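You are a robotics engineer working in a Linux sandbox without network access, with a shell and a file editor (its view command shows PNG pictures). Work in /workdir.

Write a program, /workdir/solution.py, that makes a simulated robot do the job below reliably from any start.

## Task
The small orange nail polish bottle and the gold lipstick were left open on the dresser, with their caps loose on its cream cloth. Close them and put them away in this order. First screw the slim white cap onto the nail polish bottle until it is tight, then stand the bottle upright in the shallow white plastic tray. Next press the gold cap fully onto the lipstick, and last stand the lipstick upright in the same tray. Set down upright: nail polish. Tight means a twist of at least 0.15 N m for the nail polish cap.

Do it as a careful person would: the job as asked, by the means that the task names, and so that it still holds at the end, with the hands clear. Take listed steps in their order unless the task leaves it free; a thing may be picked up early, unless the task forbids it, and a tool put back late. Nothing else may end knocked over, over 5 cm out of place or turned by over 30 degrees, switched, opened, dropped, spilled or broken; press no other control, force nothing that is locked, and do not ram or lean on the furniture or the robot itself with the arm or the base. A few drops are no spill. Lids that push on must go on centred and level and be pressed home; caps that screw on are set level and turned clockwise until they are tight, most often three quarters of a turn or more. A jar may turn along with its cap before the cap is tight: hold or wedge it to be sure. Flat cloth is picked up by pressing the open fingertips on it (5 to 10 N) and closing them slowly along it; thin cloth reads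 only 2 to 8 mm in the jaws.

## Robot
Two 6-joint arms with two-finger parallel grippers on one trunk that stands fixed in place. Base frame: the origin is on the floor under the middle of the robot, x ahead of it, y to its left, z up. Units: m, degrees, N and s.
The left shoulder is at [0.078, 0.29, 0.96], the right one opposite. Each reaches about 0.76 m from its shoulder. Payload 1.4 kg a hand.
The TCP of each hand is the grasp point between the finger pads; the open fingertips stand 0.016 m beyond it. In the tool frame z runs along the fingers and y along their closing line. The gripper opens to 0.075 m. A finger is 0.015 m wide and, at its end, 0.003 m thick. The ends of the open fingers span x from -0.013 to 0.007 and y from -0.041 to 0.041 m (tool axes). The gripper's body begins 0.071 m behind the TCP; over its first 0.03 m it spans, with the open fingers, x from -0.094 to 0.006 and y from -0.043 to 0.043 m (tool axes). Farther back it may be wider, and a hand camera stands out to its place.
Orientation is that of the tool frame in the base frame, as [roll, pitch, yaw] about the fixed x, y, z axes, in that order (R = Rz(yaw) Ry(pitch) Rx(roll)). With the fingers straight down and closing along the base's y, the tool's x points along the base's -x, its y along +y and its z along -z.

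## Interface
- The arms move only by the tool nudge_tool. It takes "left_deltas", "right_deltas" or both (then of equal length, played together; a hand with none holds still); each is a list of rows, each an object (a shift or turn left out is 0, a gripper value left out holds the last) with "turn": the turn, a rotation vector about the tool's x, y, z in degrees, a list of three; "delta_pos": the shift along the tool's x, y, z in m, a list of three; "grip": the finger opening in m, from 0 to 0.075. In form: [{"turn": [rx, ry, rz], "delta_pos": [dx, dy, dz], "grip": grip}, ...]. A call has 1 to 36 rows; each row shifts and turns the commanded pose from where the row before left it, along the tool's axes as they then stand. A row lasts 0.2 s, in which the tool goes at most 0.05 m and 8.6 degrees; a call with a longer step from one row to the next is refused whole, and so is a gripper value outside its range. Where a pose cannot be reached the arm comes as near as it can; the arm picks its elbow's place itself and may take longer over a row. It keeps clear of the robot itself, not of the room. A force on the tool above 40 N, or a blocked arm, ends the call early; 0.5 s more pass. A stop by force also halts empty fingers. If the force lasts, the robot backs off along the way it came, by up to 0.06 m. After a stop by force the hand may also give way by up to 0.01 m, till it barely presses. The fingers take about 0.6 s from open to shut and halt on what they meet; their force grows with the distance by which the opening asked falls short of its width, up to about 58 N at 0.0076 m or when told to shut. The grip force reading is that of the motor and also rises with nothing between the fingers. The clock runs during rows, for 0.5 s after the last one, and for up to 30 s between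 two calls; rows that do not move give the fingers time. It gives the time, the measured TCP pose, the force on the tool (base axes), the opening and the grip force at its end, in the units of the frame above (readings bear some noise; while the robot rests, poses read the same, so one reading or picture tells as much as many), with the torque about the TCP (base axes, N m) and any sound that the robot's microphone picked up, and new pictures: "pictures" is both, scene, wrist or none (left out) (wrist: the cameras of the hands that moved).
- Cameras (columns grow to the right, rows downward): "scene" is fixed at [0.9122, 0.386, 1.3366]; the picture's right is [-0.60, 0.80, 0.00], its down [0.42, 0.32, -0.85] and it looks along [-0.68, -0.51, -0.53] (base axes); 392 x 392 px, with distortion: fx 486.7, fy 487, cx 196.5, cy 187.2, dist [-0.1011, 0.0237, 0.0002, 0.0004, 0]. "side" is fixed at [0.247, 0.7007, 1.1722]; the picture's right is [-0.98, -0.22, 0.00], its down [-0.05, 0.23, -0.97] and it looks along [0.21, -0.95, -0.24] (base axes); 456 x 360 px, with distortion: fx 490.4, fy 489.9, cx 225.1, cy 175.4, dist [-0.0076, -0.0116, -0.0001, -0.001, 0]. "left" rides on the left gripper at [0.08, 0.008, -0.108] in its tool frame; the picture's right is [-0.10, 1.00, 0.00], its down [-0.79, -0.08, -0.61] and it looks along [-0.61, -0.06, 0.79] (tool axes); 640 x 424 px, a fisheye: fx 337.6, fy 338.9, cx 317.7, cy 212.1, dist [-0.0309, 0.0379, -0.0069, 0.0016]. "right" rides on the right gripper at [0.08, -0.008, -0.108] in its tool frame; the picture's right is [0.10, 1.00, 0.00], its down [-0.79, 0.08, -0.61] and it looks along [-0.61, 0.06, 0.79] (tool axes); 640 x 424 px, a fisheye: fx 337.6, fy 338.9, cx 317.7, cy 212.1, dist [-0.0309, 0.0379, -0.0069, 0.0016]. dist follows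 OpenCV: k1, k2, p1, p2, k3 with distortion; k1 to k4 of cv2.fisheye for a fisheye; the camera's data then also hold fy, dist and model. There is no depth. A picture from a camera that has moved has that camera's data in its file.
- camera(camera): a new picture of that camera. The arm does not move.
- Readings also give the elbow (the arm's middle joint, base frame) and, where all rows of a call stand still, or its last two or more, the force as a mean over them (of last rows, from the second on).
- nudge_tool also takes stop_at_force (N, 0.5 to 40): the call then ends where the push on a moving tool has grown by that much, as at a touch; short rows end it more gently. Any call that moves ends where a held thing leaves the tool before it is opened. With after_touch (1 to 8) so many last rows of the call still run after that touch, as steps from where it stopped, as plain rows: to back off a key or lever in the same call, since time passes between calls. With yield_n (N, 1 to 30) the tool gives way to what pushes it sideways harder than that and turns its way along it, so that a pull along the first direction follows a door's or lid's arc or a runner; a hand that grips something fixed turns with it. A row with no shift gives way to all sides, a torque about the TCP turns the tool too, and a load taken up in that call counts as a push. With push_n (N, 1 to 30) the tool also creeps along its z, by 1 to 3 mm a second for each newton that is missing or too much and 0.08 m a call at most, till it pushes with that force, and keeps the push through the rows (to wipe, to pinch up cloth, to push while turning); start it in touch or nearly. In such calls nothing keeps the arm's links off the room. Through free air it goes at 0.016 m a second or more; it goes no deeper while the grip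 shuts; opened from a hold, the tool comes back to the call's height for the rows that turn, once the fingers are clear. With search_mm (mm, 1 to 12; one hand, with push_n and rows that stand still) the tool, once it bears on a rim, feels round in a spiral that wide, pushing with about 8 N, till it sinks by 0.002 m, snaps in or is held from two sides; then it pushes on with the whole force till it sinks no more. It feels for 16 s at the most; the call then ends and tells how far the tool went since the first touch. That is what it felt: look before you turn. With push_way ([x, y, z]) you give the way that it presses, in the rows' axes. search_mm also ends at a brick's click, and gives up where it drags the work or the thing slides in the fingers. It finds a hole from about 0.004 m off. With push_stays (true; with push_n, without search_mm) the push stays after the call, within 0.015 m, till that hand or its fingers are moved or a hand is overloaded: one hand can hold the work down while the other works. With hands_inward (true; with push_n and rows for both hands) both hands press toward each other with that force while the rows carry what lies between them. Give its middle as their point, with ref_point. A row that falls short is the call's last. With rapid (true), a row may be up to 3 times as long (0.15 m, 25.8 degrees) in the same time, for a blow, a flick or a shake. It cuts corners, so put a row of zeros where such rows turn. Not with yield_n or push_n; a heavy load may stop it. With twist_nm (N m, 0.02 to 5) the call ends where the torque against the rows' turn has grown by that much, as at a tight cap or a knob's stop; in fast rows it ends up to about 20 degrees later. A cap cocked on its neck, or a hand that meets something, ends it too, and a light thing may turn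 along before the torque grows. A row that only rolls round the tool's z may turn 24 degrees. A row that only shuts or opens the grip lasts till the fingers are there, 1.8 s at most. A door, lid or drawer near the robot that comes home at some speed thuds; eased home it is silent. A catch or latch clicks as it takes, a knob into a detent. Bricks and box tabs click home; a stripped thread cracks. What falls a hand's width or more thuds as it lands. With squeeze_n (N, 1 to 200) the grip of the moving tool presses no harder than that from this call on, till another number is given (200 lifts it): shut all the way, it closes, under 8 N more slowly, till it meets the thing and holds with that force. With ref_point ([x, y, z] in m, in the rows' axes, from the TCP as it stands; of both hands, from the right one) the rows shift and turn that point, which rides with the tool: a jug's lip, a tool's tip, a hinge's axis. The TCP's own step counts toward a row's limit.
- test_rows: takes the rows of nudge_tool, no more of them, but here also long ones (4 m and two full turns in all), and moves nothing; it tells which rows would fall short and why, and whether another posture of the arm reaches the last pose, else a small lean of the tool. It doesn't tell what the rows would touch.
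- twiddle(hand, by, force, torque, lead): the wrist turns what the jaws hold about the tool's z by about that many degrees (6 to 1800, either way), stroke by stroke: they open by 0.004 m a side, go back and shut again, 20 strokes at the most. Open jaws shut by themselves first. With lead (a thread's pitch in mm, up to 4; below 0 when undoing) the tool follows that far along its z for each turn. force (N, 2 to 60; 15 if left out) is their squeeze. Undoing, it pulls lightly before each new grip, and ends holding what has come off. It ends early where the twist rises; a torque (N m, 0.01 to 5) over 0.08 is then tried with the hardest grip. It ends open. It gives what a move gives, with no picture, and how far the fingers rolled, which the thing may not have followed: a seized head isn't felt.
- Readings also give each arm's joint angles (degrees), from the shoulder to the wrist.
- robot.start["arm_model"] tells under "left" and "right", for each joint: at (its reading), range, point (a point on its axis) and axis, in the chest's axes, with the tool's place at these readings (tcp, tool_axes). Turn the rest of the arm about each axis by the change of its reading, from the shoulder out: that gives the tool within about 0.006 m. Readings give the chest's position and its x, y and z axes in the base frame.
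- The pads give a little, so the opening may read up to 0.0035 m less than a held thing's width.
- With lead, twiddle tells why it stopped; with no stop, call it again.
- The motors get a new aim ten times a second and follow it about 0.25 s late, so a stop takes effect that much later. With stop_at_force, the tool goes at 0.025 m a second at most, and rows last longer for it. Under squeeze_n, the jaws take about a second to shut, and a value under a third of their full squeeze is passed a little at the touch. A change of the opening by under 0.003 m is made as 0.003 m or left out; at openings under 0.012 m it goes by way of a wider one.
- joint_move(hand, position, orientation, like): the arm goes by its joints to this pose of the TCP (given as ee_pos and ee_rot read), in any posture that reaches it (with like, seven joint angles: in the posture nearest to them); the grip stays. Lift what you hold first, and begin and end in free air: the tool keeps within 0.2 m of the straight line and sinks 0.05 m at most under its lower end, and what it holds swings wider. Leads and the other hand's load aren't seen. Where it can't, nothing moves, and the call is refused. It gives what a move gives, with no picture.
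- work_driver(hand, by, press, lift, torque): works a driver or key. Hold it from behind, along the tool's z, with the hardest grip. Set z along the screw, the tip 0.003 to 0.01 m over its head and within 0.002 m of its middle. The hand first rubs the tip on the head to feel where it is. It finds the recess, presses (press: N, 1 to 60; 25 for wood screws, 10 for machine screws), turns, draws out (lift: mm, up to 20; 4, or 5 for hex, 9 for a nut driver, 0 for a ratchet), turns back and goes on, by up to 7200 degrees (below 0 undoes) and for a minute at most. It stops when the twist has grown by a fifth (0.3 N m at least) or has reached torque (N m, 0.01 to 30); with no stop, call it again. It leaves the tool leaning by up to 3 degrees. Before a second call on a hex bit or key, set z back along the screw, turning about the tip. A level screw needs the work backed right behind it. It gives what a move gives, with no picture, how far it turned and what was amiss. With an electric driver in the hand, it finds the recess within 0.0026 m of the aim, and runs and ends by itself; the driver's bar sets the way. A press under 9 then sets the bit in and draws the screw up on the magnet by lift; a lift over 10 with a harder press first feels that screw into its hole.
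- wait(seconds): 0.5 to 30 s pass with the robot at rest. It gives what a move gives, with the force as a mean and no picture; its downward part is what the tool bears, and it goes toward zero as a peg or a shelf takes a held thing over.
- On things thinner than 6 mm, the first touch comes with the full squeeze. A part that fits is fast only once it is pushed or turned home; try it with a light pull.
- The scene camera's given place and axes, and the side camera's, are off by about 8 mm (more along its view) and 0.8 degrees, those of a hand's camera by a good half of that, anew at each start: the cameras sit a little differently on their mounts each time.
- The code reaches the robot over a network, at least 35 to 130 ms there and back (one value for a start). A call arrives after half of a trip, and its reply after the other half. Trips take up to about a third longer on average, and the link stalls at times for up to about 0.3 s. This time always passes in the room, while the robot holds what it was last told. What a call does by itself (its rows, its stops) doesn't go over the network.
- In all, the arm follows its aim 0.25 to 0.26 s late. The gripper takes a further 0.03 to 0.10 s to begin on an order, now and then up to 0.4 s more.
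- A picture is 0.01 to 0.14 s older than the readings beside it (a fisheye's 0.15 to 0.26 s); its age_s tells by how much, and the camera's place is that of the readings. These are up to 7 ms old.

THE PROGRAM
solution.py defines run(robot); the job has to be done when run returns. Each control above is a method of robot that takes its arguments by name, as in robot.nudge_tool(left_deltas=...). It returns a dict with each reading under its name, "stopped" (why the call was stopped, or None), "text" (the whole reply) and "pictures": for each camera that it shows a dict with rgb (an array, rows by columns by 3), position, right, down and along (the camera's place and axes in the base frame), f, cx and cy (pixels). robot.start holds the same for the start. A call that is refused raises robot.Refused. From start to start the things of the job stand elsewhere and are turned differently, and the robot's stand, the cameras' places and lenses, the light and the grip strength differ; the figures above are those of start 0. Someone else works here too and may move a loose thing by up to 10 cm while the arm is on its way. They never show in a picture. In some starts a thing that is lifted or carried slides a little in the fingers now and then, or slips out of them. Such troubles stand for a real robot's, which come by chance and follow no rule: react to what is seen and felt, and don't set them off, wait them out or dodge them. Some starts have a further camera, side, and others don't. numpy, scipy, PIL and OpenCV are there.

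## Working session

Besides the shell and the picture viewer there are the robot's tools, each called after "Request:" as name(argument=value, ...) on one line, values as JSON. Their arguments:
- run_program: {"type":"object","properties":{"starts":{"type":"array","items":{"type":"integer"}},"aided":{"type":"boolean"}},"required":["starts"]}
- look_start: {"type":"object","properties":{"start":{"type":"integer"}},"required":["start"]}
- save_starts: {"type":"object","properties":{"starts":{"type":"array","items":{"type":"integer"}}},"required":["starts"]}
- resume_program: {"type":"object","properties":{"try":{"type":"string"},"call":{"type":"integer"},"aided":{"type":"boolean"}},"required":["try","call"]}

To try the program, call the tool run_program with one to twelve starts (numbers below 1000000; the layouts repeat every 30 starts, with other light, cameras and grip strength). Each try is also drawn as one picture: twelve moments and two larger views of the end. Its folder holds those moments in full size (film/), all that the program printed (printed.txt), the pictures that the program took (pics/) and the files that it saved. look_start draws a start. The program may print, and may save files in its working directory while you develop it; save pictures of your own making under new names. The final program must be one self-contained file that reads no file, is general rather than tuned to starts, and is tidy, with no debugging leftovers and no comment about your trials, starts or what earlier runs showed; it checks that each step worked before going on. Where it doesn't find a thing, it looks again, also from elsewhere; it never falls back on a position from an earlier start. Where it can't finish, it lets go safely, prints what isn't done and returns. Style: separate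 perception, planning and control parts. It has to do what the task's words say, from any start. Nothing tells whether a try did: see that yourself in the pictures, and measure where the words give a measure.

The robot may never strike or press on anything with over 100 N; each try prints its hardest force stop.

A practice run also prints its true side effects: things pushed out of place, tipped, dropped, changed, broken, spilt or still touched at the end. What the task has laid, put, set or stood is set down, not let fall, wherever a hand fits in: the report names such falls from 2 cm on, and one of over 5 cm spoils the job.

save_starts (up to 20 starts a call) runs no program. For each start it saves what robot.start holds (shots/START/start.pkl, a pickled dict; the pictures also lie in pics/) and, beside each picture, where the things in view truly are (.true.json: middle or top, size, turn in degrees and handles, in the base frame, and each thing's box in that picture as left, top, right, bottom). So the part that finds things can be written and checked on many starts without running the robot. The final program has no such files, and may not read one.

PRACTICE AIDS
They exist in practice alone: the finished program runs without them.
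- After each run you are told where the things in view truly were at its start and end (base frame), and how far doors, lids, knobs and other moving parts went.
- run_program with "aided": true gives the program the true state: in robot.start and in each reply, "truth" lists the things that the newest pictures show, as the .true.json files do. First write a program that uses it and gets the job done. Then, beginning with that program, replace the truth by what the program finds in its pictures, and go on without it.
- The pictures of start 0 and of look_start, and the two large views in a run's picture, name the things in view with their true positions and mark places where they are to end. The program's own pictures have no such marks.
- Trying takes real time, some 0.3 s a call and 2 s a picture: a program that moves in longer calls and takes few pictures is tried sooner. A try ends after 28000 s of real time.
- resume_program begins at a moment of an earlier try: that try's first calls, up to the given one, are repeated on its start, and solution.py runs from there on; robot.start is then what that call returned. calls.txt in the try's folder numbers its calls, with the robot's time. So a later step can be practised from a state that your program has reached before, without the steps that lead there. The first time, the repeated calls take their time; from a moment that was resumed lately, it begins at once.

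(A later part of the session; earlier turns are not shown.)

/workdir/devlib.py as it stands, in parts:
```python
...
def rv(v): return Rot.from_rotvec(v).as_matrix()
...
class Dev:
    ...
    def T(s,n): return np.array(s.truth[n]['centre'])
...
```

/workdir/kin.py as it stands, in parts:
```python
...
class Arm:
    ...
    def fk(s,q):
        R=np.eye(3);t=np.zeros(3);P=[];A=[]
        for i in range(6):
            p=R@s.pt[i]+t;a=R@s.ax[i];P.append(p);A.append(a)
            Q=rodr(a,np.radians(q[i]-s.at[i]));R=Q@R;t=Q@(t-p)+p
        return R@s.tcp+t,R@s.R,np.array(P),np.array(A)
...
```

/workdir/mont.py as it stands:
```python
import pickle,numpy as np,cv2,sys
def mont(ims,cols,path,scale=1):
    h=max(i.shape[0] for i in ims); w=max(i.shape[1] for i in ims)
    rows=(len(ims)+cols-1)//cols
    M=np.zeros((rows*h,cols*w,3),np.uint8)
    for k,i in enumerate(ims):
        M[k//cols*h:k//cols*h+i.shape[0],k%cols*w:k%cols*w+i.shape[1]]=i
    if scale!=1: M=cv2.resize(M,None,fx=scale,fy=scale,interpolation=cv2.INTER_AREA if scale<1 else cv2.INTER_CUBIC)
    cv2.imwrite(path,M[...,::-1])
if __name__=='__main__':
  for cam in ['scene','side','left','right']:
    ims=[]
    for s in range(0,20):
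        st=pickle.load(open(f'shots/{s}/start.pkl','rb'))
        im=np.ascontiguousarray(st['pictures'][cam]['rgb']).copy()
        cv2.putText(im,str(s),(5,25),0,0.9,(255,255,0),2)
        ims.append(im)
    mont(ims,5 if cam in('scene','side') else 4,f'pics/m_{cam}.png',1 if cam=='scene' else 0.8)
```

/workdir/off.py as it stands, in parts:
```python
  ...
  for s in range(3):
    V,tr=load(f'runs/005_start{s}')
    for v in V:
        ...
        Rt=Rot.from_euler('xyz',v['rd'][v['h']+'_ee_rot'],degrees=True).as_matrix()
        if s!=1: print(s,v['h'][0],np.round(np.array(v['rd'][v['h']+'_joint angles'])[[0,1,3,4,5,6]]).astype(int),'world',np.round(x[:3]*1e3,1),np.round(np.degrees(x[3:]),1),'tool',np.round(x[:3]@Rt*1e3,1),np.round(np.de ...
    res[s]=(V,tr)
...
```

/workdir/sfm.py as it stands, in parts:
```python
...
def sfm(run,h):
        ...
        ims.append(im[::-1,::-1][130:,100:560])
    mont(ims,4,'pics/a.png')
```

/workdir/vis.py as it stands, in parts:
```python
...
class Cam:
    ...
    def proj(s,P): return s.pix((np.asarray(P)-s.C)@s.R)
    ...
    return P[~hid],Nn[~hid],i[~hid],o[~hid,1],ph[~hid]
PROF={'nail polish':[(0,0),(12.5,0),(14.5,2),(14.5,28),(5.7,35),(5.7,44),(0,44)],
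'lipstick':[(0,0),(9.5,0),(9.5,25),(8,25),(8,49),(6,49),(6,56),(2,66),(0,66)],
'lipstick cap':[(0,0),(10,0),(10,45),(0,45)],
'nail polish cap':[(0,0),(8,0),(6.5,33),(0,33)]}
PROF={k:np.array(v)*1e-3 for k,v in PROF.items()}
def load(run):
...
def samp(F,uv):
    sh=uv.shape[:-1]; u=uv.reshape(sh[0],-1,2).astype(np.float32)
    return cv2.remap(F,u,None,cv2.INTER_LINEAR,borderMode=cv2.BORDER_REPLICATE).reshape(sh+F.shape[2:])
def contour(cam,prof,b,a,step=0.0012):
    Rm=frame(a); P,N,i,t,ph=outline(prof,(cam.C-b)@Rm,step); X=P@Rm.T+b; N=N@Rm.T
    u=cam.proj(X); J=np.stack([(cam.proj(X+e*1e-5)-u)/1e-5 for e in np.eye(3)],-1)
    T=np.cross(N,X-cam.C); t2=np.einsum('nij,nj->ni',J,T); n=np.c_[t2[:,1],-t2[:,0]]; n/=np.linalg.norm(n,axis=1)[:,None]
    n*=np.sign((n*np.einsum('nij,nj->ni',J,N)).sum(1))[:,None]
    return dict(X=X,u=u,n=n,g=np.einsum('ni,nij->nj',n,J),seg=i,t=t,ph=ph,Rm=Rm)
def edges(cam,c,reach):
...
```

```bash
cd /workdir; cat > off2.py <<'E'
from vis import *
from sfm import sfm
import off
IDX=[0,1,3,4,5,6]
res=pickle.load(open('off.pkl','rb')); out={}
import os
if os.path.exists('prof.pkl'): PROF.update(pickle.load(open('prof.pkl','rb')))
for s in range(3):
  st=pickle.load(open(f'shots/{s}/start.pkl','rb'))
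  for h in('left','right'):
    A=Arm(st,h); V,tr,pairs=sfm(f'runs/005_start{s}',h); V0=[v for v in res[s][0] if v['h']==h]
    for v,v0 in zip(V,V0):
        v['x']=v0['x']; v['C0'],v['R0']=v0['C0'],v0['R0']; v['q']=np.array(v['rd'][h+'_joint angles'])[IDX]
        p,R,P,Ax=A.fk(v['q']); v['J']=np.r_[np.c_[np.cross(Ax,v['C0']-P).T,R,np.zeros((3,3))],np.c_[Ax.T,np.zeros((3,3)),R]]
    G=[v for v in V if v['x'] is not None]; sg=np.r_[[.002]*3,[.005]*3]; pr=np.r_[[.03]*6,[.003]*3,[.007]*3]
    th=least_squares(lambda t:np.r_[np.concatenate([(v['J']@t-v['x'])/sg for v in G]),t/pr],np.zeros(12),loss='cauchy').x
    n=len(V); names=list(PROF); ob={k:np.r_[tr[k]['centre'][:2],.802] for k in names}; ob0={k:v.copy() for k,v in ob.items()}
    X=np.array([v['J']@th for v in V]); N=6*n+12+8
    for it,reach in enumerate((5,4,3,2,2,2,2,2)):
        rows=[];rhs=[]
        def add(Am,e): rows.append(Am); rhs.append(e)
        for i,v in enumerate(V):
            cam=v['cam']; cam.C=v['C0']+X[i,:3]; cam.R=rv(X[i,3:])@v['R0']
            for k,nm in enumerate(names):
                c=contour(cam,PROF[nm],ob[nm],np.array([0,0,1.])); e,w=edges(cam,c,reach); w=np.sqrt(w/(1+(e/(reach/4))**2))/0.8
                M=np.zeros((len(e),N)); M[:,6*i:6*i+6]=-np.c_[c['g'],np.cross(c['X']-cam.C,c['g'])]; M[:,-8:][:,2*k:2*k+2]=c['g'][:,:2]; add(M*w[:,None],e*w)
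            M=np.zeros((6,N)); M[:,6*i:6*i+6]=np.eye(6); M[:,6*n:6*n+12]=-v['J']; add(M/sg[:,None],(v['J']@th-X[i])/sg)
        M=np.zeros((12,N)); M[:,6*n:6*n+12]=np.diag(1/pr); add(M,-th/pr)
        M=np.zeros((8,N)); M[:,-8:]=np.eye(8)/.0003; add(M,np.concatenate([(ob0[k]-ob[k])[:2] for k in names])/.0003)
        es=[]
        for i,j,a,b in pairs:
            def f(d):
                t=V[i]['cam'].C+d[:3]-V[j]['cam'].C-d[6:9]; wa=a@(rv(d[3:6])@V[i]['cam'].R).T; wb=b@(rv(d[9:])@V[j]['cam'].R).T
                na,nb=np.cross(t,wa),np.cross(t,wb); return (na*wb).sum(1)/np.sqrt((na**2).sum(1)+(nb**2).sum(1))*338
            e=f(np.zeros(12)); Jm=np.array([(f(d*1e-6)-e)/1e-6 for d in np.eye(12)]).T; w=1/np.sqrt(1+(e/(reach/4))**2)/0.5; es.append(e)
            M=np.zeros((len(e),N)); M[:,6*i:6*i+6]=Jm[:,:6]; M[:,6*j:6*j+6]=Jm[:,6:]; add(M*w[:,None],-e*w)
        Am=np.concatenate(rows); d=np.linalg.solve(Am.T@Am,Am.T@np.concatenate(rhs)); X+=d[:6*n].reshape(n,6); th=th+d[6*n:6*n+12]
        for k,nm in enumerate(names): ob[nm][:2]+=d[-8:][2*k:2*k+2]
    r=np.array([X[i]-v['J']@th for i,v in enumerate(V)])
    print(s,h,'dq',np.round(np.degrees(th[:6]),2),'mount',np.round(th[6:9]*1e3,1),np.round(np.degrees(th[9:]),2),'epi',np.median(np.abs(np.concatenate(es))).round(2))
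    print('    resid mm',np.round(r[:,:3].std(0)*1e3,2),'deg',np.round(np.degrees(r[:,3:].std(0)),2),'ob',np.round(np.concatenate([(ob[k]-ob0[k])[:2] for k in names])*1e3,1))
    for i,v in enumerate(V): v['x']=X[i]; v['r']=r[i]; v.pop('de'); del v['cam'].L
    out[s,h]=(V,ob,th)
pickle.dump(out,open('off2.pkl','wb'))
E
time python3 off2.py
cat > prof.py <<'E'
from vis import *
from mont import mont
# average the pictures in object coordinates (plane through the axis, facing the camera)
out=pickle.load(open('off2.pkl','rb')); ims=[]
import os
if os.path.exists('prof.pkl'): PROF.update(pickle.load(open('prof.pkl','rb')))
for nm in PROF:
    acc=0;k=0
    for (s,h),(V,ob,th) in out.items():
        for v in V:
            cam=v['cam']; d=ob[nm]-cam.C; D=np.linalg.norm(d[:2])
            if D>{'nail polish':.22,'nail polish cap':.22}.get(nm,.27) or -d[2]>0.125: continue
            side=np.cross(d/D,[0,0,1.]); r,z=np.meshgrid(np.arange(-20,20,.1)*1e-3,np.arange(72,-6,-.1)*1e-3)
            acc=acc+samp(cam.rgb,cam.proj(ob[nm]+r[...,None]*side+z[...,None]*[0,0,1.])).astype(float); k+=1
    im=(acc/k); im=np.clip(im*1.4,0,255).astype(np.uint8); print(nm,k)
    P=np.c_[200+PROF[nm][:,0]*1e4,720-PROF[nm][:,1]*1e4].astype(np.int32); cv2.polylines(im,[P],False,(0,255,0),1)
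    for z in range(0,71,5): cv2.putText(im,f'-{z}',(0,724-z*10),0,0.4,(255,255,0),1)
    ims.append(im)
mont(ims,4,'pics/a.png')
E
python3 prof.py
```

```text
0 left dq [-0.28  0.47 -0.8   1.19 -0.65 -2.81] mount [ 0.  -0.9 -1.9] [ 0.09 -0.12  0.19] epi 0.41
    resid mm [1.3  1.03 1.3 ] deg [0.11 0.1  0.18] ob [-1.3  0.3  0.2 -1.7  0.7  0.1  0.4  1.3]
0 right dq [ 0.01 -3.68  3.03 -3.56 -1.2   1.57] mount [10.7  8.3 -4.2] [ 0.33 -0.2  -0.26] epi 0.17
    resid mm [2.02 1.66 3.85] deg [0.24 0.08 0.14] ob [-1.4  0.   1.4 -0.7  0.8 -0.3 -0.4  0.9]
1 left dq [ 0.36  0.93 -0.98  1.86  2.35  0.74] mount [-3.   0.4  1.1] [ 0.05 -0.08 -0.06] epi 0.38
    resid mm [1.12 1.06 0.89] deg [0.14 0.12 0.19] ob [-0.8  0.   0.3 -1.5  0.1  0.2  0.3  1.3]
1 right dq [-0.12 -1.21  0.4   0.3   0.05  2.46] mount [ 3.9  2.1 -5. ] [-0.35 -0.23  0.04] epi 0.18
    resid mm [1.08 0.58 1.91] deg [0.1  0.11 0.15] ob [-1.2  0.5  1.1 -1.2  0.6 -0.4 -0.3  1.1]
2 left dq [-0.16  1.56 -1.96  3.29 -0.11 -2.64] mount [-0.8  3.  -3. ] [0.35 0.03 0.02] epi 0.45
    resid mm [1.59 1.03 1.36] deg [0.15 0.17 0.22] ob [-1.3  0.1  0.3 -1.7  0.5  0.1  0.3  1.3]
2 right dq [-0.18 -2.47  2.85 -1.98 -0.05  0.32] mount [ 9.6  4.1 -5.2] [ 0.04  0.02 -0.16] epi 0.19
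    resid mm [1.99 1.12 2.53] deg [0.24 0.09 0.29] ob [-1.4  0.4  1.1 -0.8  0.8 -0.4 -0.3  0.9]
nail polish 17
lipstick 9
lipstick cap 10
nail polish cap 10
real	0m37.688s
user	1m3.024s
sys	0m1.115s
```

View /workdir/pics/a.png

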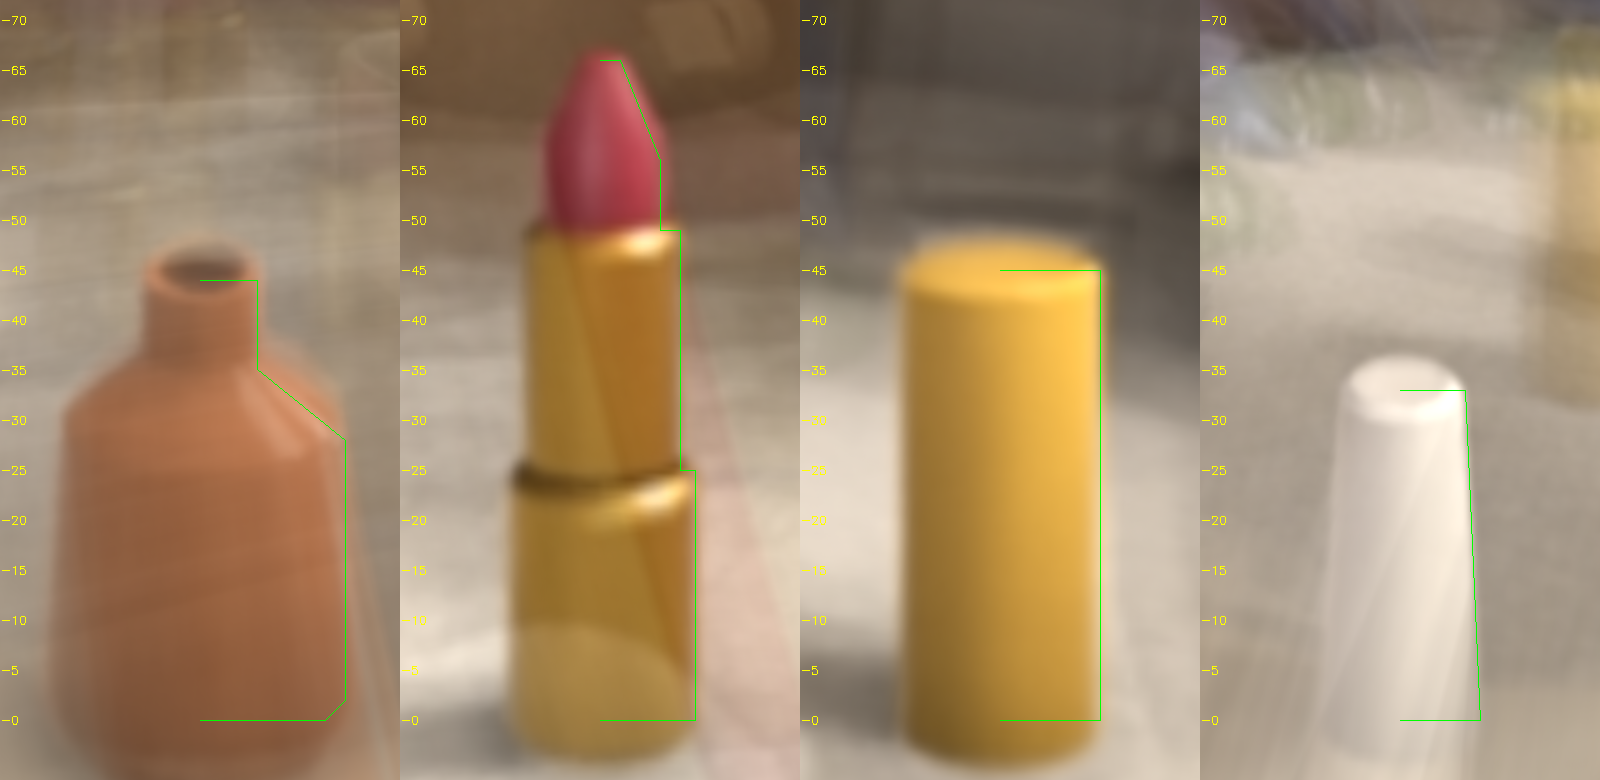

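```bash
cd /workdir; cat > off3.py <<'E'
from vis import *
from sfm import sfm
out=pickle.load(open('off2.pkl','rb'))
def profs(p):
    P={'nail polish':[(0,0),(p[0],0),(p[1],p[2]),(p[3],p[4]),(p[5],p[6]),(p[5],p[7]),(0,p[7])],
'lipstick':[(0,0),(p[8]-.8,0),(p[8],.8),(p[8],p[9]-1),(p[10],p[9]),(p[10],p[11]-.8),(p[12],p[11]),(p[12],p[13]),(p[14],p[15]),(0,p[15])],
'lipstick cap':[(0,0),(p[16],0),(p[16],p[17]-.7),(p[16]-.7,p[17]),(0,p[17])],
'nail polish cap':[(0,0),(p[18],0),(p[19],p[20]-.7),(p[19]-.7,p[20]),(0,p[20])]}
    return {k:np.array(v,float)*1e-3 for k,v in P.items()}
p0=np.array([13,15,2.5,14,28,5.7,35,44, 9.5,25,8,49,6,56,2,66, 10,45, 8,6.3,33.]); p=p0.copy(); NP=len(p)
pairs={k:sfm(f'runs/005_start{k[0]}',k[1])[2] for k in out}
sg=np.r_[[.002]*3,[.005]*3]; pr=np.r_[[.03]*6,[.003]*3,[.007]*3]
state={}
for (s,h),(V,ob,th) in out.items():
    tr={t:v for t,v in V[-1]['truth'].items()}; ob0={k:np.r_[tr[k]['centre'][:2],.802] for k in ob}
    state[s,h]=dict(X=np.array([v['x'] for v in V]),th=th.copy(),ob0=ob0,bias=0.)
for it,reach in enumerate((3,3,2,2,2,2,2)):
    P=profs(p); dP=[{k:(v-P[k])/1e-3 for k,v in profs(p+1e-3*e).items()} for e in np.eye(NP)]
    H=np.eye(NP)/1.5**2; g=(p0-p)/1.5**2; back={}
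    for key,(V,ob,_) in out.items():
        S=state[key]; X,th,ob0=S['X'],S['th'],S['ob0']; n=len(V); N=6*n+12+8+1; rows=[];rhs=[]; o0=6*n+12
        def add(Am,e): rows.append(Am); rhs.append(e)
        Z=lambda m:np.zeros((m,N+NP))
        for i,v in enumerate(V):
            cam=v['cam']; cam.C=v['C0']+X[i,:3]; cam.R=rv(X[i,3:])@v['R0']
            for k,nm in enumerate(P):
                c=contour(cam,P[nm],ob[nm],np.array([0,0,1.])); e,w=edges(cam,c,reach); e=e-S['bias']; w=np.sqrt(w/(1+(e/(reach/4))**2))/0.8
                M=Z(len(e)); M[:,6*i:6*i+6]=-np.c_[c['g'],np.cross(c['X']-cam.C,c['g'])]; M[:,o0+2*k:o0+2*k+2]=c['g'][:,:2]; M[:,N-1]=1
                gr=(c['g']*(np.c_[np.cos(c['ph']),np.sin(c['ph']),0*e]@c['Rm'].T)).sum(1)
                for j in range(NP):
                    D=dP[j][nm][c['seg']]*(1-c['t'][:,None])+dP[j][nm][c['seg']+1]*c['t'][:,None]; M[:,N+j]=gr*D[:,0]+c['g'][:,2]*D[:,1]
                add(M*w[:,None],e*w)
            M=Z(6); M[:,6*i:6*i+6]=np.eye(6); M[:,6*n:6*n+12]=-v['J']; add(M/sg[:,None],(v['J']@th-X[i])/sg)
        M=Z(12); M[:,6*n:6*n+12]=np.diag(1/pr); add(M,-th/pr)
        M=Z(8); M[:,o0:o0+8]=np.eye(8)/.0001; add(M,np.concatenate([(ob0[k]-ob[k])[:2] for k in P])/.0001)
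        es=[]
        for i,j,a,b in pairs[key]:
            def f(d):
                t=V[i]['cam'].C+d[:3]-V[j]['cam'].C-d[6:9]; wa=a@(rv(d[3:6])@V[i]['cam'].R).T; wb=b@(rv(d[9:])@V[j]['cam'].R).T
                na,nb=np.cross(t,wa),np.cross(t,wb); return (na*wb).sum(1)/np.sqrt((na**2).sum(1)+(nb**2).sum(1))*338
            e=f(np.zeros(12)); Jm=np.array([(f(d*1e-6)-e)/1e-6 for d in np.eye(12)]).T; w=1/np.sqrt(1+(e/(reach/4))**2)/0.5; es.append(e)
            M=Z(len(e)); M[:,6*i:6*i+6]=Jm[:,:6]; M[:,6*j:6*j+6]=Jm[:,6:]; add(M*w[:,None],-e*w)
        Am=np.concatenate(rows); HH=Am.T@Am; gg=Am.T@np.concatenate(rhs); del Am,rows
        K=np.linalg.solve(HH[:N,:N],np.c_[HH[:N,N:],gg[:N]]); H+=HH[N:,N:]-HH[N:,:N]@K[:,:-1]; g+=gg[N:]-HH[N:,:N]@K[:,-1]; back[key]=K; S['epi']=np.median(np.abs(np.concatenate(es)))
    dp=np.linalg.solve(H,g); p+=dp
    for key,(V,ob,_) in out.items():
        S=state[key]; n=len(V); d=back[key][:,-1]-back[key][:,:-1]@dp; S['X']+=d[:6*n].reshape(n,6); S['th']+=d[6*n:6*n+12]; S['bias']+=d[-1]
        for k,nm in enumerate(P): ob[nm][:2]+=d[6*n+12+2*k:][:2]
print({k:np.round(v*1e3,1).tolist() for k,v in profs(p).items()})
for key,(V,ob,_) in out.items():
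    S=state[key]; th=S['th']; r=np.array([S['X'][i]-v['J']@th for i,v in enumerate(V)])
    print(key,'dq',np.round(np.degrees(th[:6]),2),'mount',np.round(th[6:9]*1e3,1),np.round(np.degrees(th[9:]),2),'epi',S['epi'].round(2),'bias',round(S['bias'],2))
    print('    resid mm',np.round(r[:,:3].std(0)*1e3,2),'deg',np.round(np.degrees(r[:,3:].std(0)),2),'ob',np.round(np.concatenate([(ob[k]-S['ob0'][k])[:2] for k in ob])*1e3,1))
    for i,v in enumerate(V): v['x']=S['X'][i]; v['r']=r[i]; del v['cam'].L
    out[key]=(V,ob,th)
    if key==(1,'left'):
        for v in V: print(np.round(v['q']).astype(int),np.round(v['r'][:3]*1e3,1),np.round(np.degrees(v['r'][3:]),2))
pickle.dump(out,open('off3.pkl','wb')); pickle.dump(profs(p),open('prof.pkl','wb'))
E
time python3 off3.py
```

```text
{'nail polish': [[0.0, 0.0], [13.4, 0.0], [14.8, 2.7], [13.7, 29.9], [5.8, 36.3], [5.8, 43.5], [0.0, 43.5]], 'lipstick': [[0.0, 0.0], [8.2, 0.0], [9.0, 0.8], [9.0, 24.8], [7.5, 25.8], [7.5, 48.6], [6.0, 49.4], [6.0, 57.7], [2.3, 65.8], [0.0, 65.8]], 'lipstick cap': [[0.0, 0.0], [9.7, 0.0], [9.7, 44.8], [9.0, 45.5], [0.0, 45.5]], 'nail polish cap': [[0.0, 0.0], [8.2, 0.0], [6.1, 32.6], [5.4, 33.3], [0.0, 33.3]]}
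(0, 'left') dq [-0.3   0.55 -0.46  0.43 -0.7  -2.7 ] mount [-0.7 -1.   0.7] [ 0.11 -0.13  0.18] epi 0.41 bias -0.32
    resid mm [0.39 0.8  0.75] deg [0.13 0.11 0.16] ob [-0.   0.1  0.1 -0.  -0.1 -0.1  0.  -0. ]
(0, 'right') dq [-0.   -3.25  3.49 -4.66 -1.17  1.46] mount [ 8.3  7.8 -2.7] [ 0.29 -0.24 -0.24] epi 0.17 bias -0.23
    resid mm [1.72 1.4  3.5 ] deg [0.24 0.07 0.15] ob [-0.  -0.1  0.2  0.1 -0.  -0.2 -0.1  0.1]
(1, 'left') dq [ 0.36  0.93 -0.68  1.26  2.38  0.81] mount [-3.1  0.1  3.2] [ 0.05 -0.12 -0.06] epi 0.38 bias -0.14
    resid mm [0.6  1.11 0.94] deg [0.15 0.11 0.19] ob [ 0.2 -0.   0.  -0.1 -0.2 -0.1  0.   0.2]
[42 14 79 87 89 42] [ 0.3 -0.8  0.2] [ 0.35 -0.27  0.38]
[26 25 69 66 88 -7] [ 0.4 -0.6  0.1] [-0.12 -0.19  0.14]
[ 24   6 115  15  84  -6] [-0.7 -0.7 -0.9] [ 0.04 -0.   -0.07]
[ 24  12 124  -1  84  -6] [-0.4 -0.2 -0.4] [-0.08 -0.12 -0.04]
[ 24  16 132 -23  83  -5] [0.6 1.3 0.1] [-0.06 -0.04  0.1 ]
[ 17  13 122   4  60 -29] [-0.7 -1.4 -0.4] [-0.08  0.09 -0.  ]
[ 27  21 102  26  62 -38] [-0.   0.6  0.1] [ 0.12 -0.07  0.36]
[ 25  23 101  16 100  12] [-0.1 -0.8  0.7] [-0.23 -0.05 -0.26]
[21 33 86 20 89 -1] [ 0.2 -1.7  1.5] [-0.15 -0.02 -0.13]
[20 39 86 15 88 -2] [ 0.9 -1.8  1.5] [-0.15  0.05 -0.07]
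[24 39 85  1 90  0] [ 1.4 -0.4  1.5] [-0.02  0.12 -0.04]
[30 33 91  1 88 -2] [1.2 0.5 0. ] [0.1  0.14 0.07]
[37 34 87  4 89 -1] [1.1 0.2 0.3] [ 0.25  0.11 -0.17]
[37 31 85 30 92  3] [ 0.8  0.5 -0.7] [0.11 0.01 0.07]
[ 36  26 103  17  92   3] [ 0.2  0.1 -0.8] [ 0.16 -0.06 -0.04]
[ 36  16 131 -21  92   2] [ 0.   0.8 -1.2] [ 0.08 -0.01 -0.25]
[ 34  -2 149 -36  91   1] [-0.   1.1 -1.4] [ 0.12  0.04 -0.36]
[ 46   9 111  15  89  -1] [ 0.8  2.7 -1.6] [ 0.27 -0.21  0.16]
[ 33  27  77  65 100  43] [-0.3 -1.1  1.2] [-0.01 -0.1   0.06]
(1, 'right') dq [-0.11 -0.87  0.86 -0.75  0.12  2.26] mount [ 1.8  1.3 -3. ] [-0.46 -0.25  0.07] epi 0.18 bias -0.24
    resid mm [0.58 0.64 0.96] deg [0.09 0.12 0.17] ob [ 0.   0.   0.1 -0.  -0.  -0.2 -0.1  0.2]
(2, 'left') dq [-0.12  1.69 -1.76  2.65 -0.18 -2.6 ] mount [-0.8  3.7 -1. ] [ 0.36  0.01 -0.01] epi 0.39 bias -0.22
    resid mm [0.65 1.61 1.67] deg [0.14 0.12 0.14] ob [-0.2  0.   0.2  0.  -0.2 -0.2  0.1  0.2]
(2, 'right') dq [-0.2  -2.01  3.03 -2.79 -0.03  0.12] mount [ 8.   3.5 -3.9] [-0.06 -0.1  -0.15] epi 0.19 bias -0.33
    resid mm [1.86 1.04 1.96] deg [0.2  0.08 0.29] ob [-0.1  0.   0.2  0.1  0.  -0.2 -0.1  0.1]
real	0m39.602s
user	1m6.097s
sys	0m1.461s
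```

```bash
cd /workdir; python3 - <<'E'
from vis import *
from mont import mont
out=pickle.load(open('off3.pkl','rb')); ims=[]
for key,ks in(((1,'right'),(8,3,5)),((1,'left'),(0,18,6))):
  V,ob,th=out[key]
  for k in ks:
    v=V[k]; cam=v['cam']; h=key[1]; p=np.array(v['rd'][h+'_ee_pos']); R=Rot.from_euler('xyz',v['rd'][h+'_ee_rot'],degrees=True).as_matrix()
    cam.C=(v['C0']-p)@R+th[6:9]; cam.R=rv(th[9:])@R.T@v['R0']; w=v['rd'][h+'_width']
    im=(255*(cam.rgb/255.)**0.6).astype(np.uint8); im=cv2.resize(im,None,fx=2,fy=2,interpolation=cv2.INTER_CUBIC)
    for sg in(1,-1):
        for x in(-.013,0,.007):
            for z in (0.016,0):
                u=cam.proj([x,sg*w/2,z]); cv2.circle(im,tuple(np.round(u*2+.5).astype(int)),2,(0,255,0) if z else (255,0,0),-1)
    im=im[::-1,::-1][150:600,330:950].copy(); cv2.putText(im,f'{w}',(5,20),0,.6,(255,255,0),1); ims.append(im)
mont(ims,3,'pics/a.png')
E
```

```text
(no output)
```

View /workdir/pics/a.png

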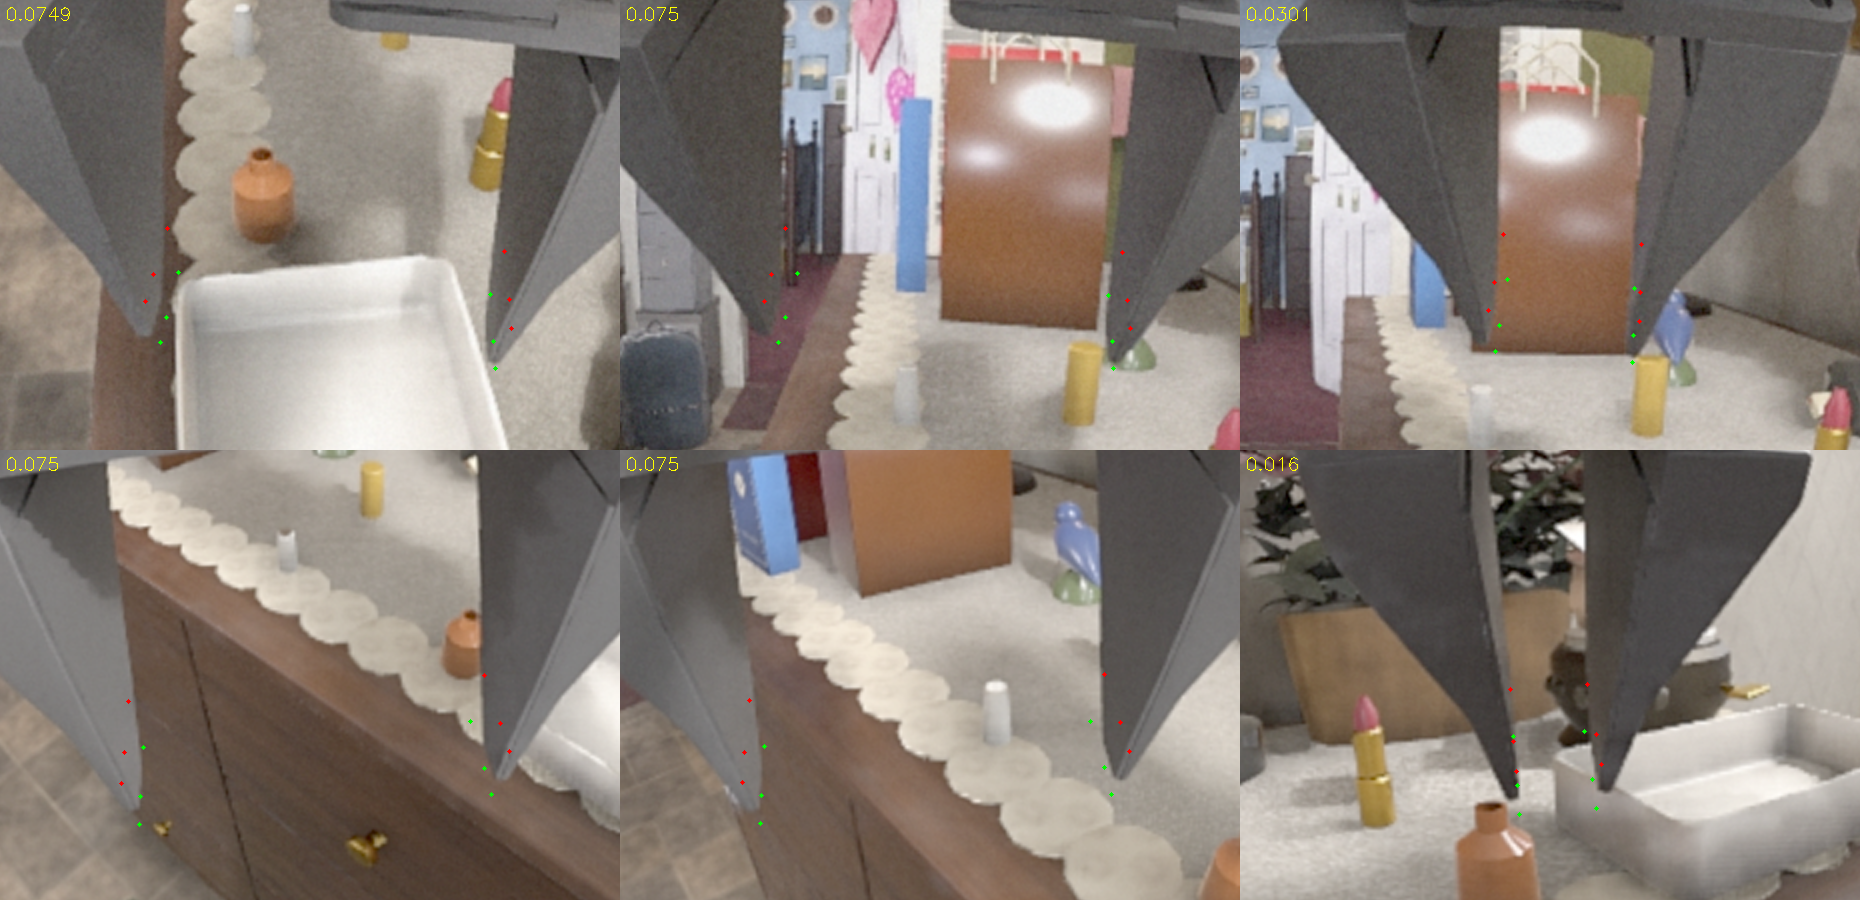

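```bash
cd /workdir; cat > fing.py <<'E'
from vis import *
from mont import mont
def toolcam(p,rd,h):
    cam=Cam(p) if isinstance(p,dict) else p
    t=np.array(rd[h+'_ee_pos']); R=Rot.from_euler('xyz',rd[h+'_ee_rot'],degrees=True).as_matrix()
    cam.C=(cam.C-t)@R; cam.R=R.T@cam.R; return cam
if __name__=='__main__':
  ims=[]
  for s in range(3):
    V,tr=load(f'runs/005_start{s}')
    for h in('left','right'):
        G=[toolcam(v['cam'],v['rd'],h) for v in V if v['h']==h and v['rd'][h+'_width']>0.074]
        I=np.array([np.log(c.rgb.mean(2)+10) for c in G]); gr=np.array([np.hypot(cv2.Sobel(i,-1,1,0),cv2.Sobel(i,-1,0,1)) for i in I]); M=np.median(gr,0); cam=G[0]
        M=np.clip(M*120,0,255).astype(np.uint8)
        if h=='left':
          for sg in (1,-1):
            x,z=np.meshgrid(np.arange(-80,20,.25)*1e-3,np.arange(-75,25,.25)*1e-3); a=samp(M,cam.proj(np.stack([x,0*x+sg*.0375,z],-1)))
            y,z=np.meshgrid(np.arange(-10,40,.25)*1e-3,np.arange(-75,25,.25)*1e-3); b=samp(M,cam.proj(np.stack([0*y+.006,sg*(.0375+y),z],-1)))
            im=cv2.cvtColor(np.c_[a,b],cv2.COLOR_GRAY2RGB)
            for k in range(0,600,40): im[:,k]=np.maximum(im[:,k],(0,70,0))
            for k in range(20,400,40): im[k]=np.maximum(im[k],(0,70,0))
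            im[300]=(200,0,0); im[:,320]=(200,0,0); im[:,440]=(200,0,0); ims.append(im)
  mont(ims[::2]+ims[1::2],3,'pics/a.png')
E
python3 fing.py
```

```text
(no output)
```

View /workdir/pics/a.png

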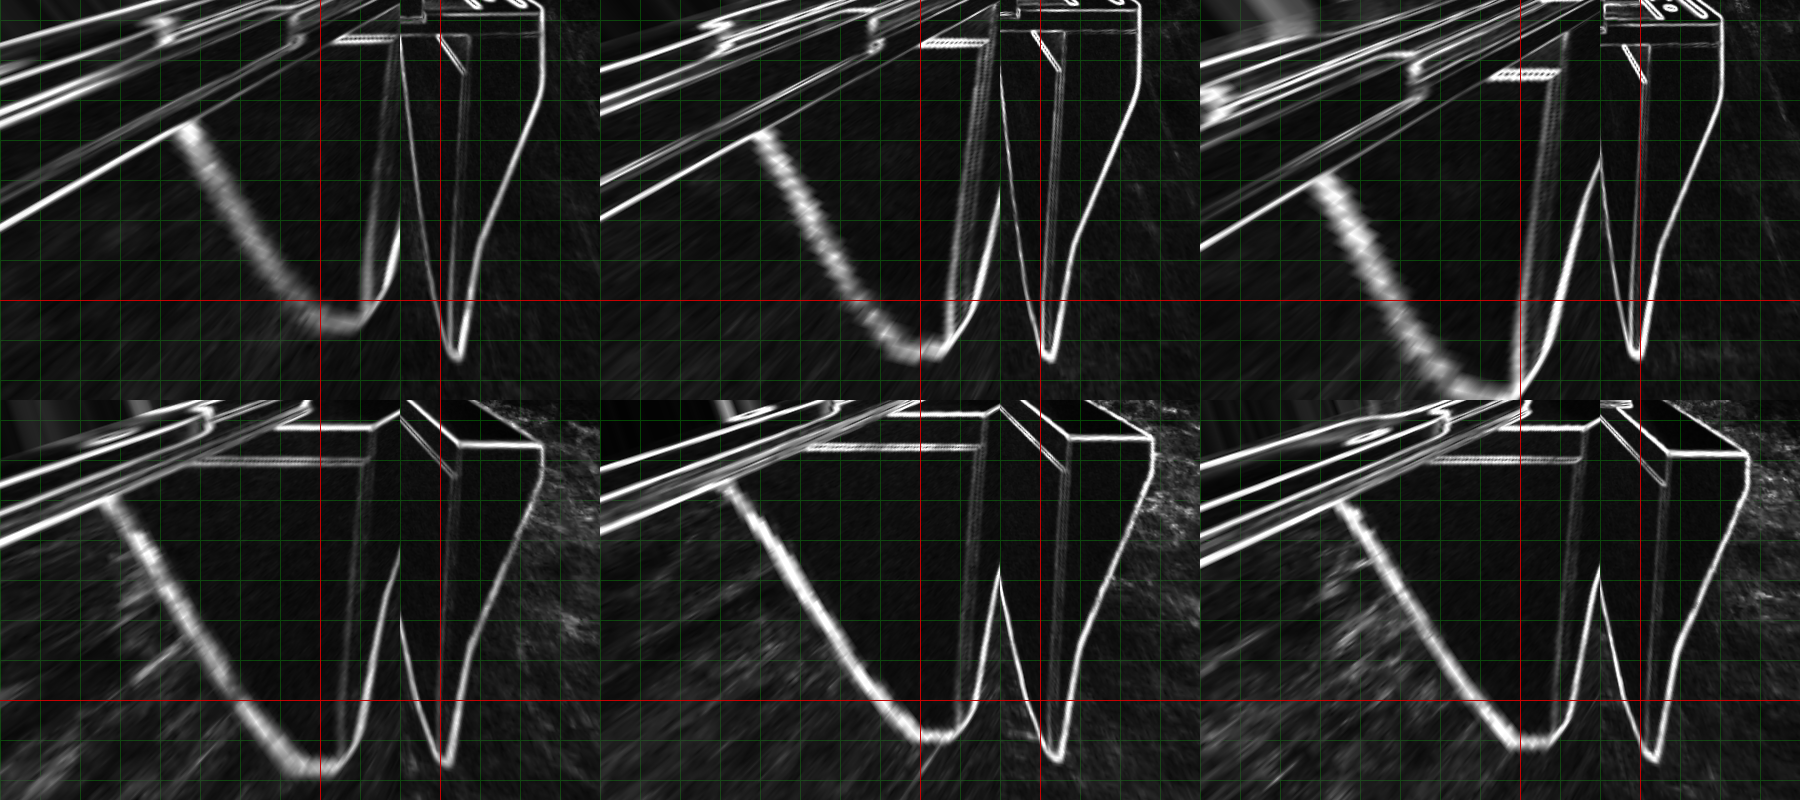

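```bash
cd /workdir; cat > fing2.py <<'E'
from fing import *
def model(p):
    return np.array([(p[0],0,-35),(p[1],0,-6),(p[2],0,6),(p[3],0,p[4]),(p[5],0,p[6]),(p[5],p[7],p[8]),(p[9],p[10],p[11]),(p[12],p[13],-49)])*1e-3
p0=np.array([-36,-17,-9,-2,14,6,15,2.5,14.5,6,9,-13,6,24.]); p=p0.copy()
def fpts(M,w):
    X=[];T=[];S=[]
    for sg in(1,-1):
        P=(M+[0,w/2,0])*[1,sg,1]
        for i in range(len(P)-1):
            n=max(1,int(np.linalg.norm(M0[i+1]-M0[i])/0.0015)); t=(np.arange(n)+.5)/n
            X.append(P[i]+t[:,None]*(P[i+1]-P[i])); T.append(np.tile((P[i+1]-P[i])*sg,(n,1))); S+= [sg if i<4 else 0]*n
    return np.concatenate(X),np.concatenate(T),np.array(S)
M0=model(p0)
def fcont(cam,M,w):
    X,T,S=fpts(M,w); u=cam.proj(X); J=np.stack([(cam.proj(X+e*1e-5)-u)/1e-5 for e in np.eye(3)],-1); t=np.einsum('nij,nj->ni',J,T); n=np.c_[t[:,1],-t[:,0]]; n/=np.linalg.norm(n,axis=1)[:,None]
    return dict(X=X,u=u,n=n,g=np.einsum('ni,nij->nj',n,J),vis=(S==0)|(S*(cam.C[1]-S*w/2)<-0.012))
def fedges(cam,c,reach):
    if not hasattr(cam,'G'): cam.G=cv2.GaussianBlur(cam.rgb.astype(np.float32),(0,0),0.6)
    u,n=c['u'],c['n']; s=np.arange(-reach-2,reach+2.01,0.25); t=np.c_[-n[:,1],n[:,0]]
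    S=sum(samp(cam.G,u[:,None]+s[None,:,None]*n[:,None]+k*t[:,None]) for k in(-1,0,1))/3
    G=np.linalg.norm(S[:,8:]-S[:,:-8],axis=-1); s=s[4:-4]
    pk=(G[:,1:-1]>=G[:,2:])&(G[:,1:-1]>G[:,:-2])&(np.abs(s[1:-1])<=reach)
    sc=np.where(pk,G[:,1:-1]*np.exp(-0.5*(s[1:-1]/(0.7*reach))**2),0); k=sc.argmax(1)+1; r=np.arange(len(u)); a,b,cc=G[r,k-1],G[r,k],G[r,k+1]
    return s[k]+0.25*np.clip(0.5*(a-cc)/(a-2*b+cc-1e-9),-1,1),(sc.max(1)>0)*b**2/(b**2+20**2)*c['vis']
def coarse(views,M):
    g=np.arange(-12,12.1,1)*1e-3; d=np.stack(np.meshgrid(g[::2],g,g,indexing='ij'),-1).reshape(-1,3)@np.array([[-.55,0,.83],[0,1,0],[.83,0,.55]]); tot=0
    for cam,w in views[:4]:
        c=fcont(cam,M,w); L=cv2.GaussianBlur(np.log(cam.rgb.astype(np.float32)+25),(0,0),1.3); u=cam.proj(c['X'][None,::2]-d[:,None])
        tot=tot+np.minimum(np.linalg.norm(samp(L,u+2*c['n'][::2])-samp(L,u-2*c['n'][::2]),axis=-1),0.4).mean(1)
    return d[tot.argmax()]
if __name__=='__main__':
  sets={}
  for s in range(40):
    st=pickle.load(open(f'shots/{s}/start.pkl','rb'))
    if s<3: V,tr=load(f'runs/005_start{s}')
    for h in('left','right'):
        sets[s,h]=[(toolcam(v['cam'],v['rd'],h),v['rd'][h+'_width']) for v in V if v['h']==h] if s<3 else [(toolcam(st['pictures'][h],st,h),st[h+'_width'])]
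  base={k:[(c.C.copy(),c.R.copy()) for c,w in v] for k,v in sets.items()}
  m={k:np.r_[coarse(v,M0),0,0,0] for k,v in sets.items()}; pr=np.r_[[.003]*3,[.004]*3]; NP=len(p)
  for reach in(5,4,3,2,2,2):
    H=np.eye(NP)/2.**2; g=(p0-p)/2.**2; back={}; M=model(p); q={}
    for k,vs in sets.items():
        A=[np.c_[np.diag(1/pr),np.zeros((6,NP))]];E=[-m[k]/pr]; ee=[]
        for (cam,w),(C,R) in zip(vs,base[k]):
            cam.C=C+m[k][:3]; cam.R=rv(m[k][3:])@R; c=fcont(cam,M,w); e,wt=fedges(cam,c,reach); wt=np.sqrt(wt/(1+(e/(reach/4))**2))/1.5; ee.append(wt**2*1.5**2)
            D=np.array([((fpts(model(p+1e-3*d),w)[0]-c['X'])*c['g']).sum(1)/1e-3 for d in np.eye(NP)]).T
            A.append(np.c_[-c['g'],-np.cross(c['X']-cam.C,c['g']),D]*wt[:,None]);E.append(e*wt)
        A=np.concatenate(A);HH=A.T@A;gg=A.T@np.concatenate(E); N=6; q[k]=np.mean(ee)
        K=np.linalg.solve(HH[:N,:N],np.c_[HH[:N,N:],gg[:N]]); H+=HH[N:,N:]-HH[N:,:N]@K[:,:-1]; g+=gg[N:]-HH[N:,:N]@K[:,-1]; back[k]=K
    dp=np.linalg.solve(H,g); p+=dp
    for k in sets: m[k]+=back[k][:,-1]-back[k][:,:-1]@dp
  print(np.round(model(p)*1e3,1).tolist()); mm=np.array(list(m.values())); print(mm[:,:3].mean(0)*1e3,mm[:,:3].std(0)*1e3,np.degrees(mm[:,3:].std(0)),np.abs(mm[:,:3]).max(0)*1e3)
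  for k in list(m)[:6]: print(k,np.round(m[k][:3]*1e3,1),np.round(np.degrees(m[k][3:]),2),round(q[k],2))
  print(np.sort(np.round(list(q.values()),2)))
  pickle.dump(model(p),open('finger.pkl','wb'))
  ims=[]
  for k in sorted(q,key=q.get)[:3]+[(1,'left')]:
    cam,w=sets[k][-1]; im=cv2.resize((255*(cam.rgb/255.)**0.6).astype(np.uint8),None,fx=2,fy=2)
    for u in fcont(cam,model(p),w)['u']: cv2.circle(im,tuple(np.round(u*2+.5).astype(int)),1,(0,255,0),-1)
    ims.append(im[::-1,::-1][150:560,230:1050])
  mont(ims,2,'pics/a.png')
E
time python3 fing2.py
```

```text
[[-40.1, 0.0, -35.0], [-21.5, 0.0, -6.0], [-13.2, 0.0, 6.0], [-3.6, 0.0, 15.7], [7.5, 0.0, 15.3], [7.5, 2.5, 13.6], [7.3, 7.3, -12.0], [7.7, 22.2, -49.0]]
[ 0.276   0.1234 -0.2551] [3.7574 2.8163 4.0815] [0.1387 0.0669 0.0943] [9.841  7.6177 9.6031]
(0, 'left') [-0.5 -1.4  3.6] [ 0.14  0.05 -0.17] 0.33
(0, 'right') [ 7.   0.9 -2.9] [-0.08  0.07 -0.19] 0.43
(1, 'left') [-1.8  0.3  5.4] [-0.15 -0.07  0.11] 0.41
(1, 'right') [ 1.7  0.1 -2.3] [-0.36 -0.14  0.26] 0.37
(2, 'left') [ 1.6  2.5 -0.2] [ 0.35  0.13 -0.08] 0.37
(2, 'right') [ 8.  -2.7 -7.5] [-0.06  0.22 -0.33] 0.41
[0.33 0.37 0.37 0.38 0.38 0.38 0.4  0.41 0.41 0.41 0.41 0.42 0.42 0.43 0.43 0.44 0.44 0.44 0.44 0.44 0.45 0.45 0.45 0.45 0.46 0.47 0.47 0.47 0.47 0.47 0.47 0.47 0.48 0.48 0.48 0.48 0.48 0.49 0.49
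 0.5  0.5  0.5  0.5  0.51 0.51 0.52 0.52 0.53 0.54 0.54 0.54 0.54 0.54 0.54 0.54 0.54 0.55 0.55 0.55 0.56 0.58 0.58 0.58 0.58 0.59 0.59 0.59 0.59 0.59 0.59 0.59 0.6  0.61 0.61 0.61 0.62 0.63 0.65
 0.71 0.76]
real	0m14.059s
user	0m13.000s
sys	0m1.976s
```

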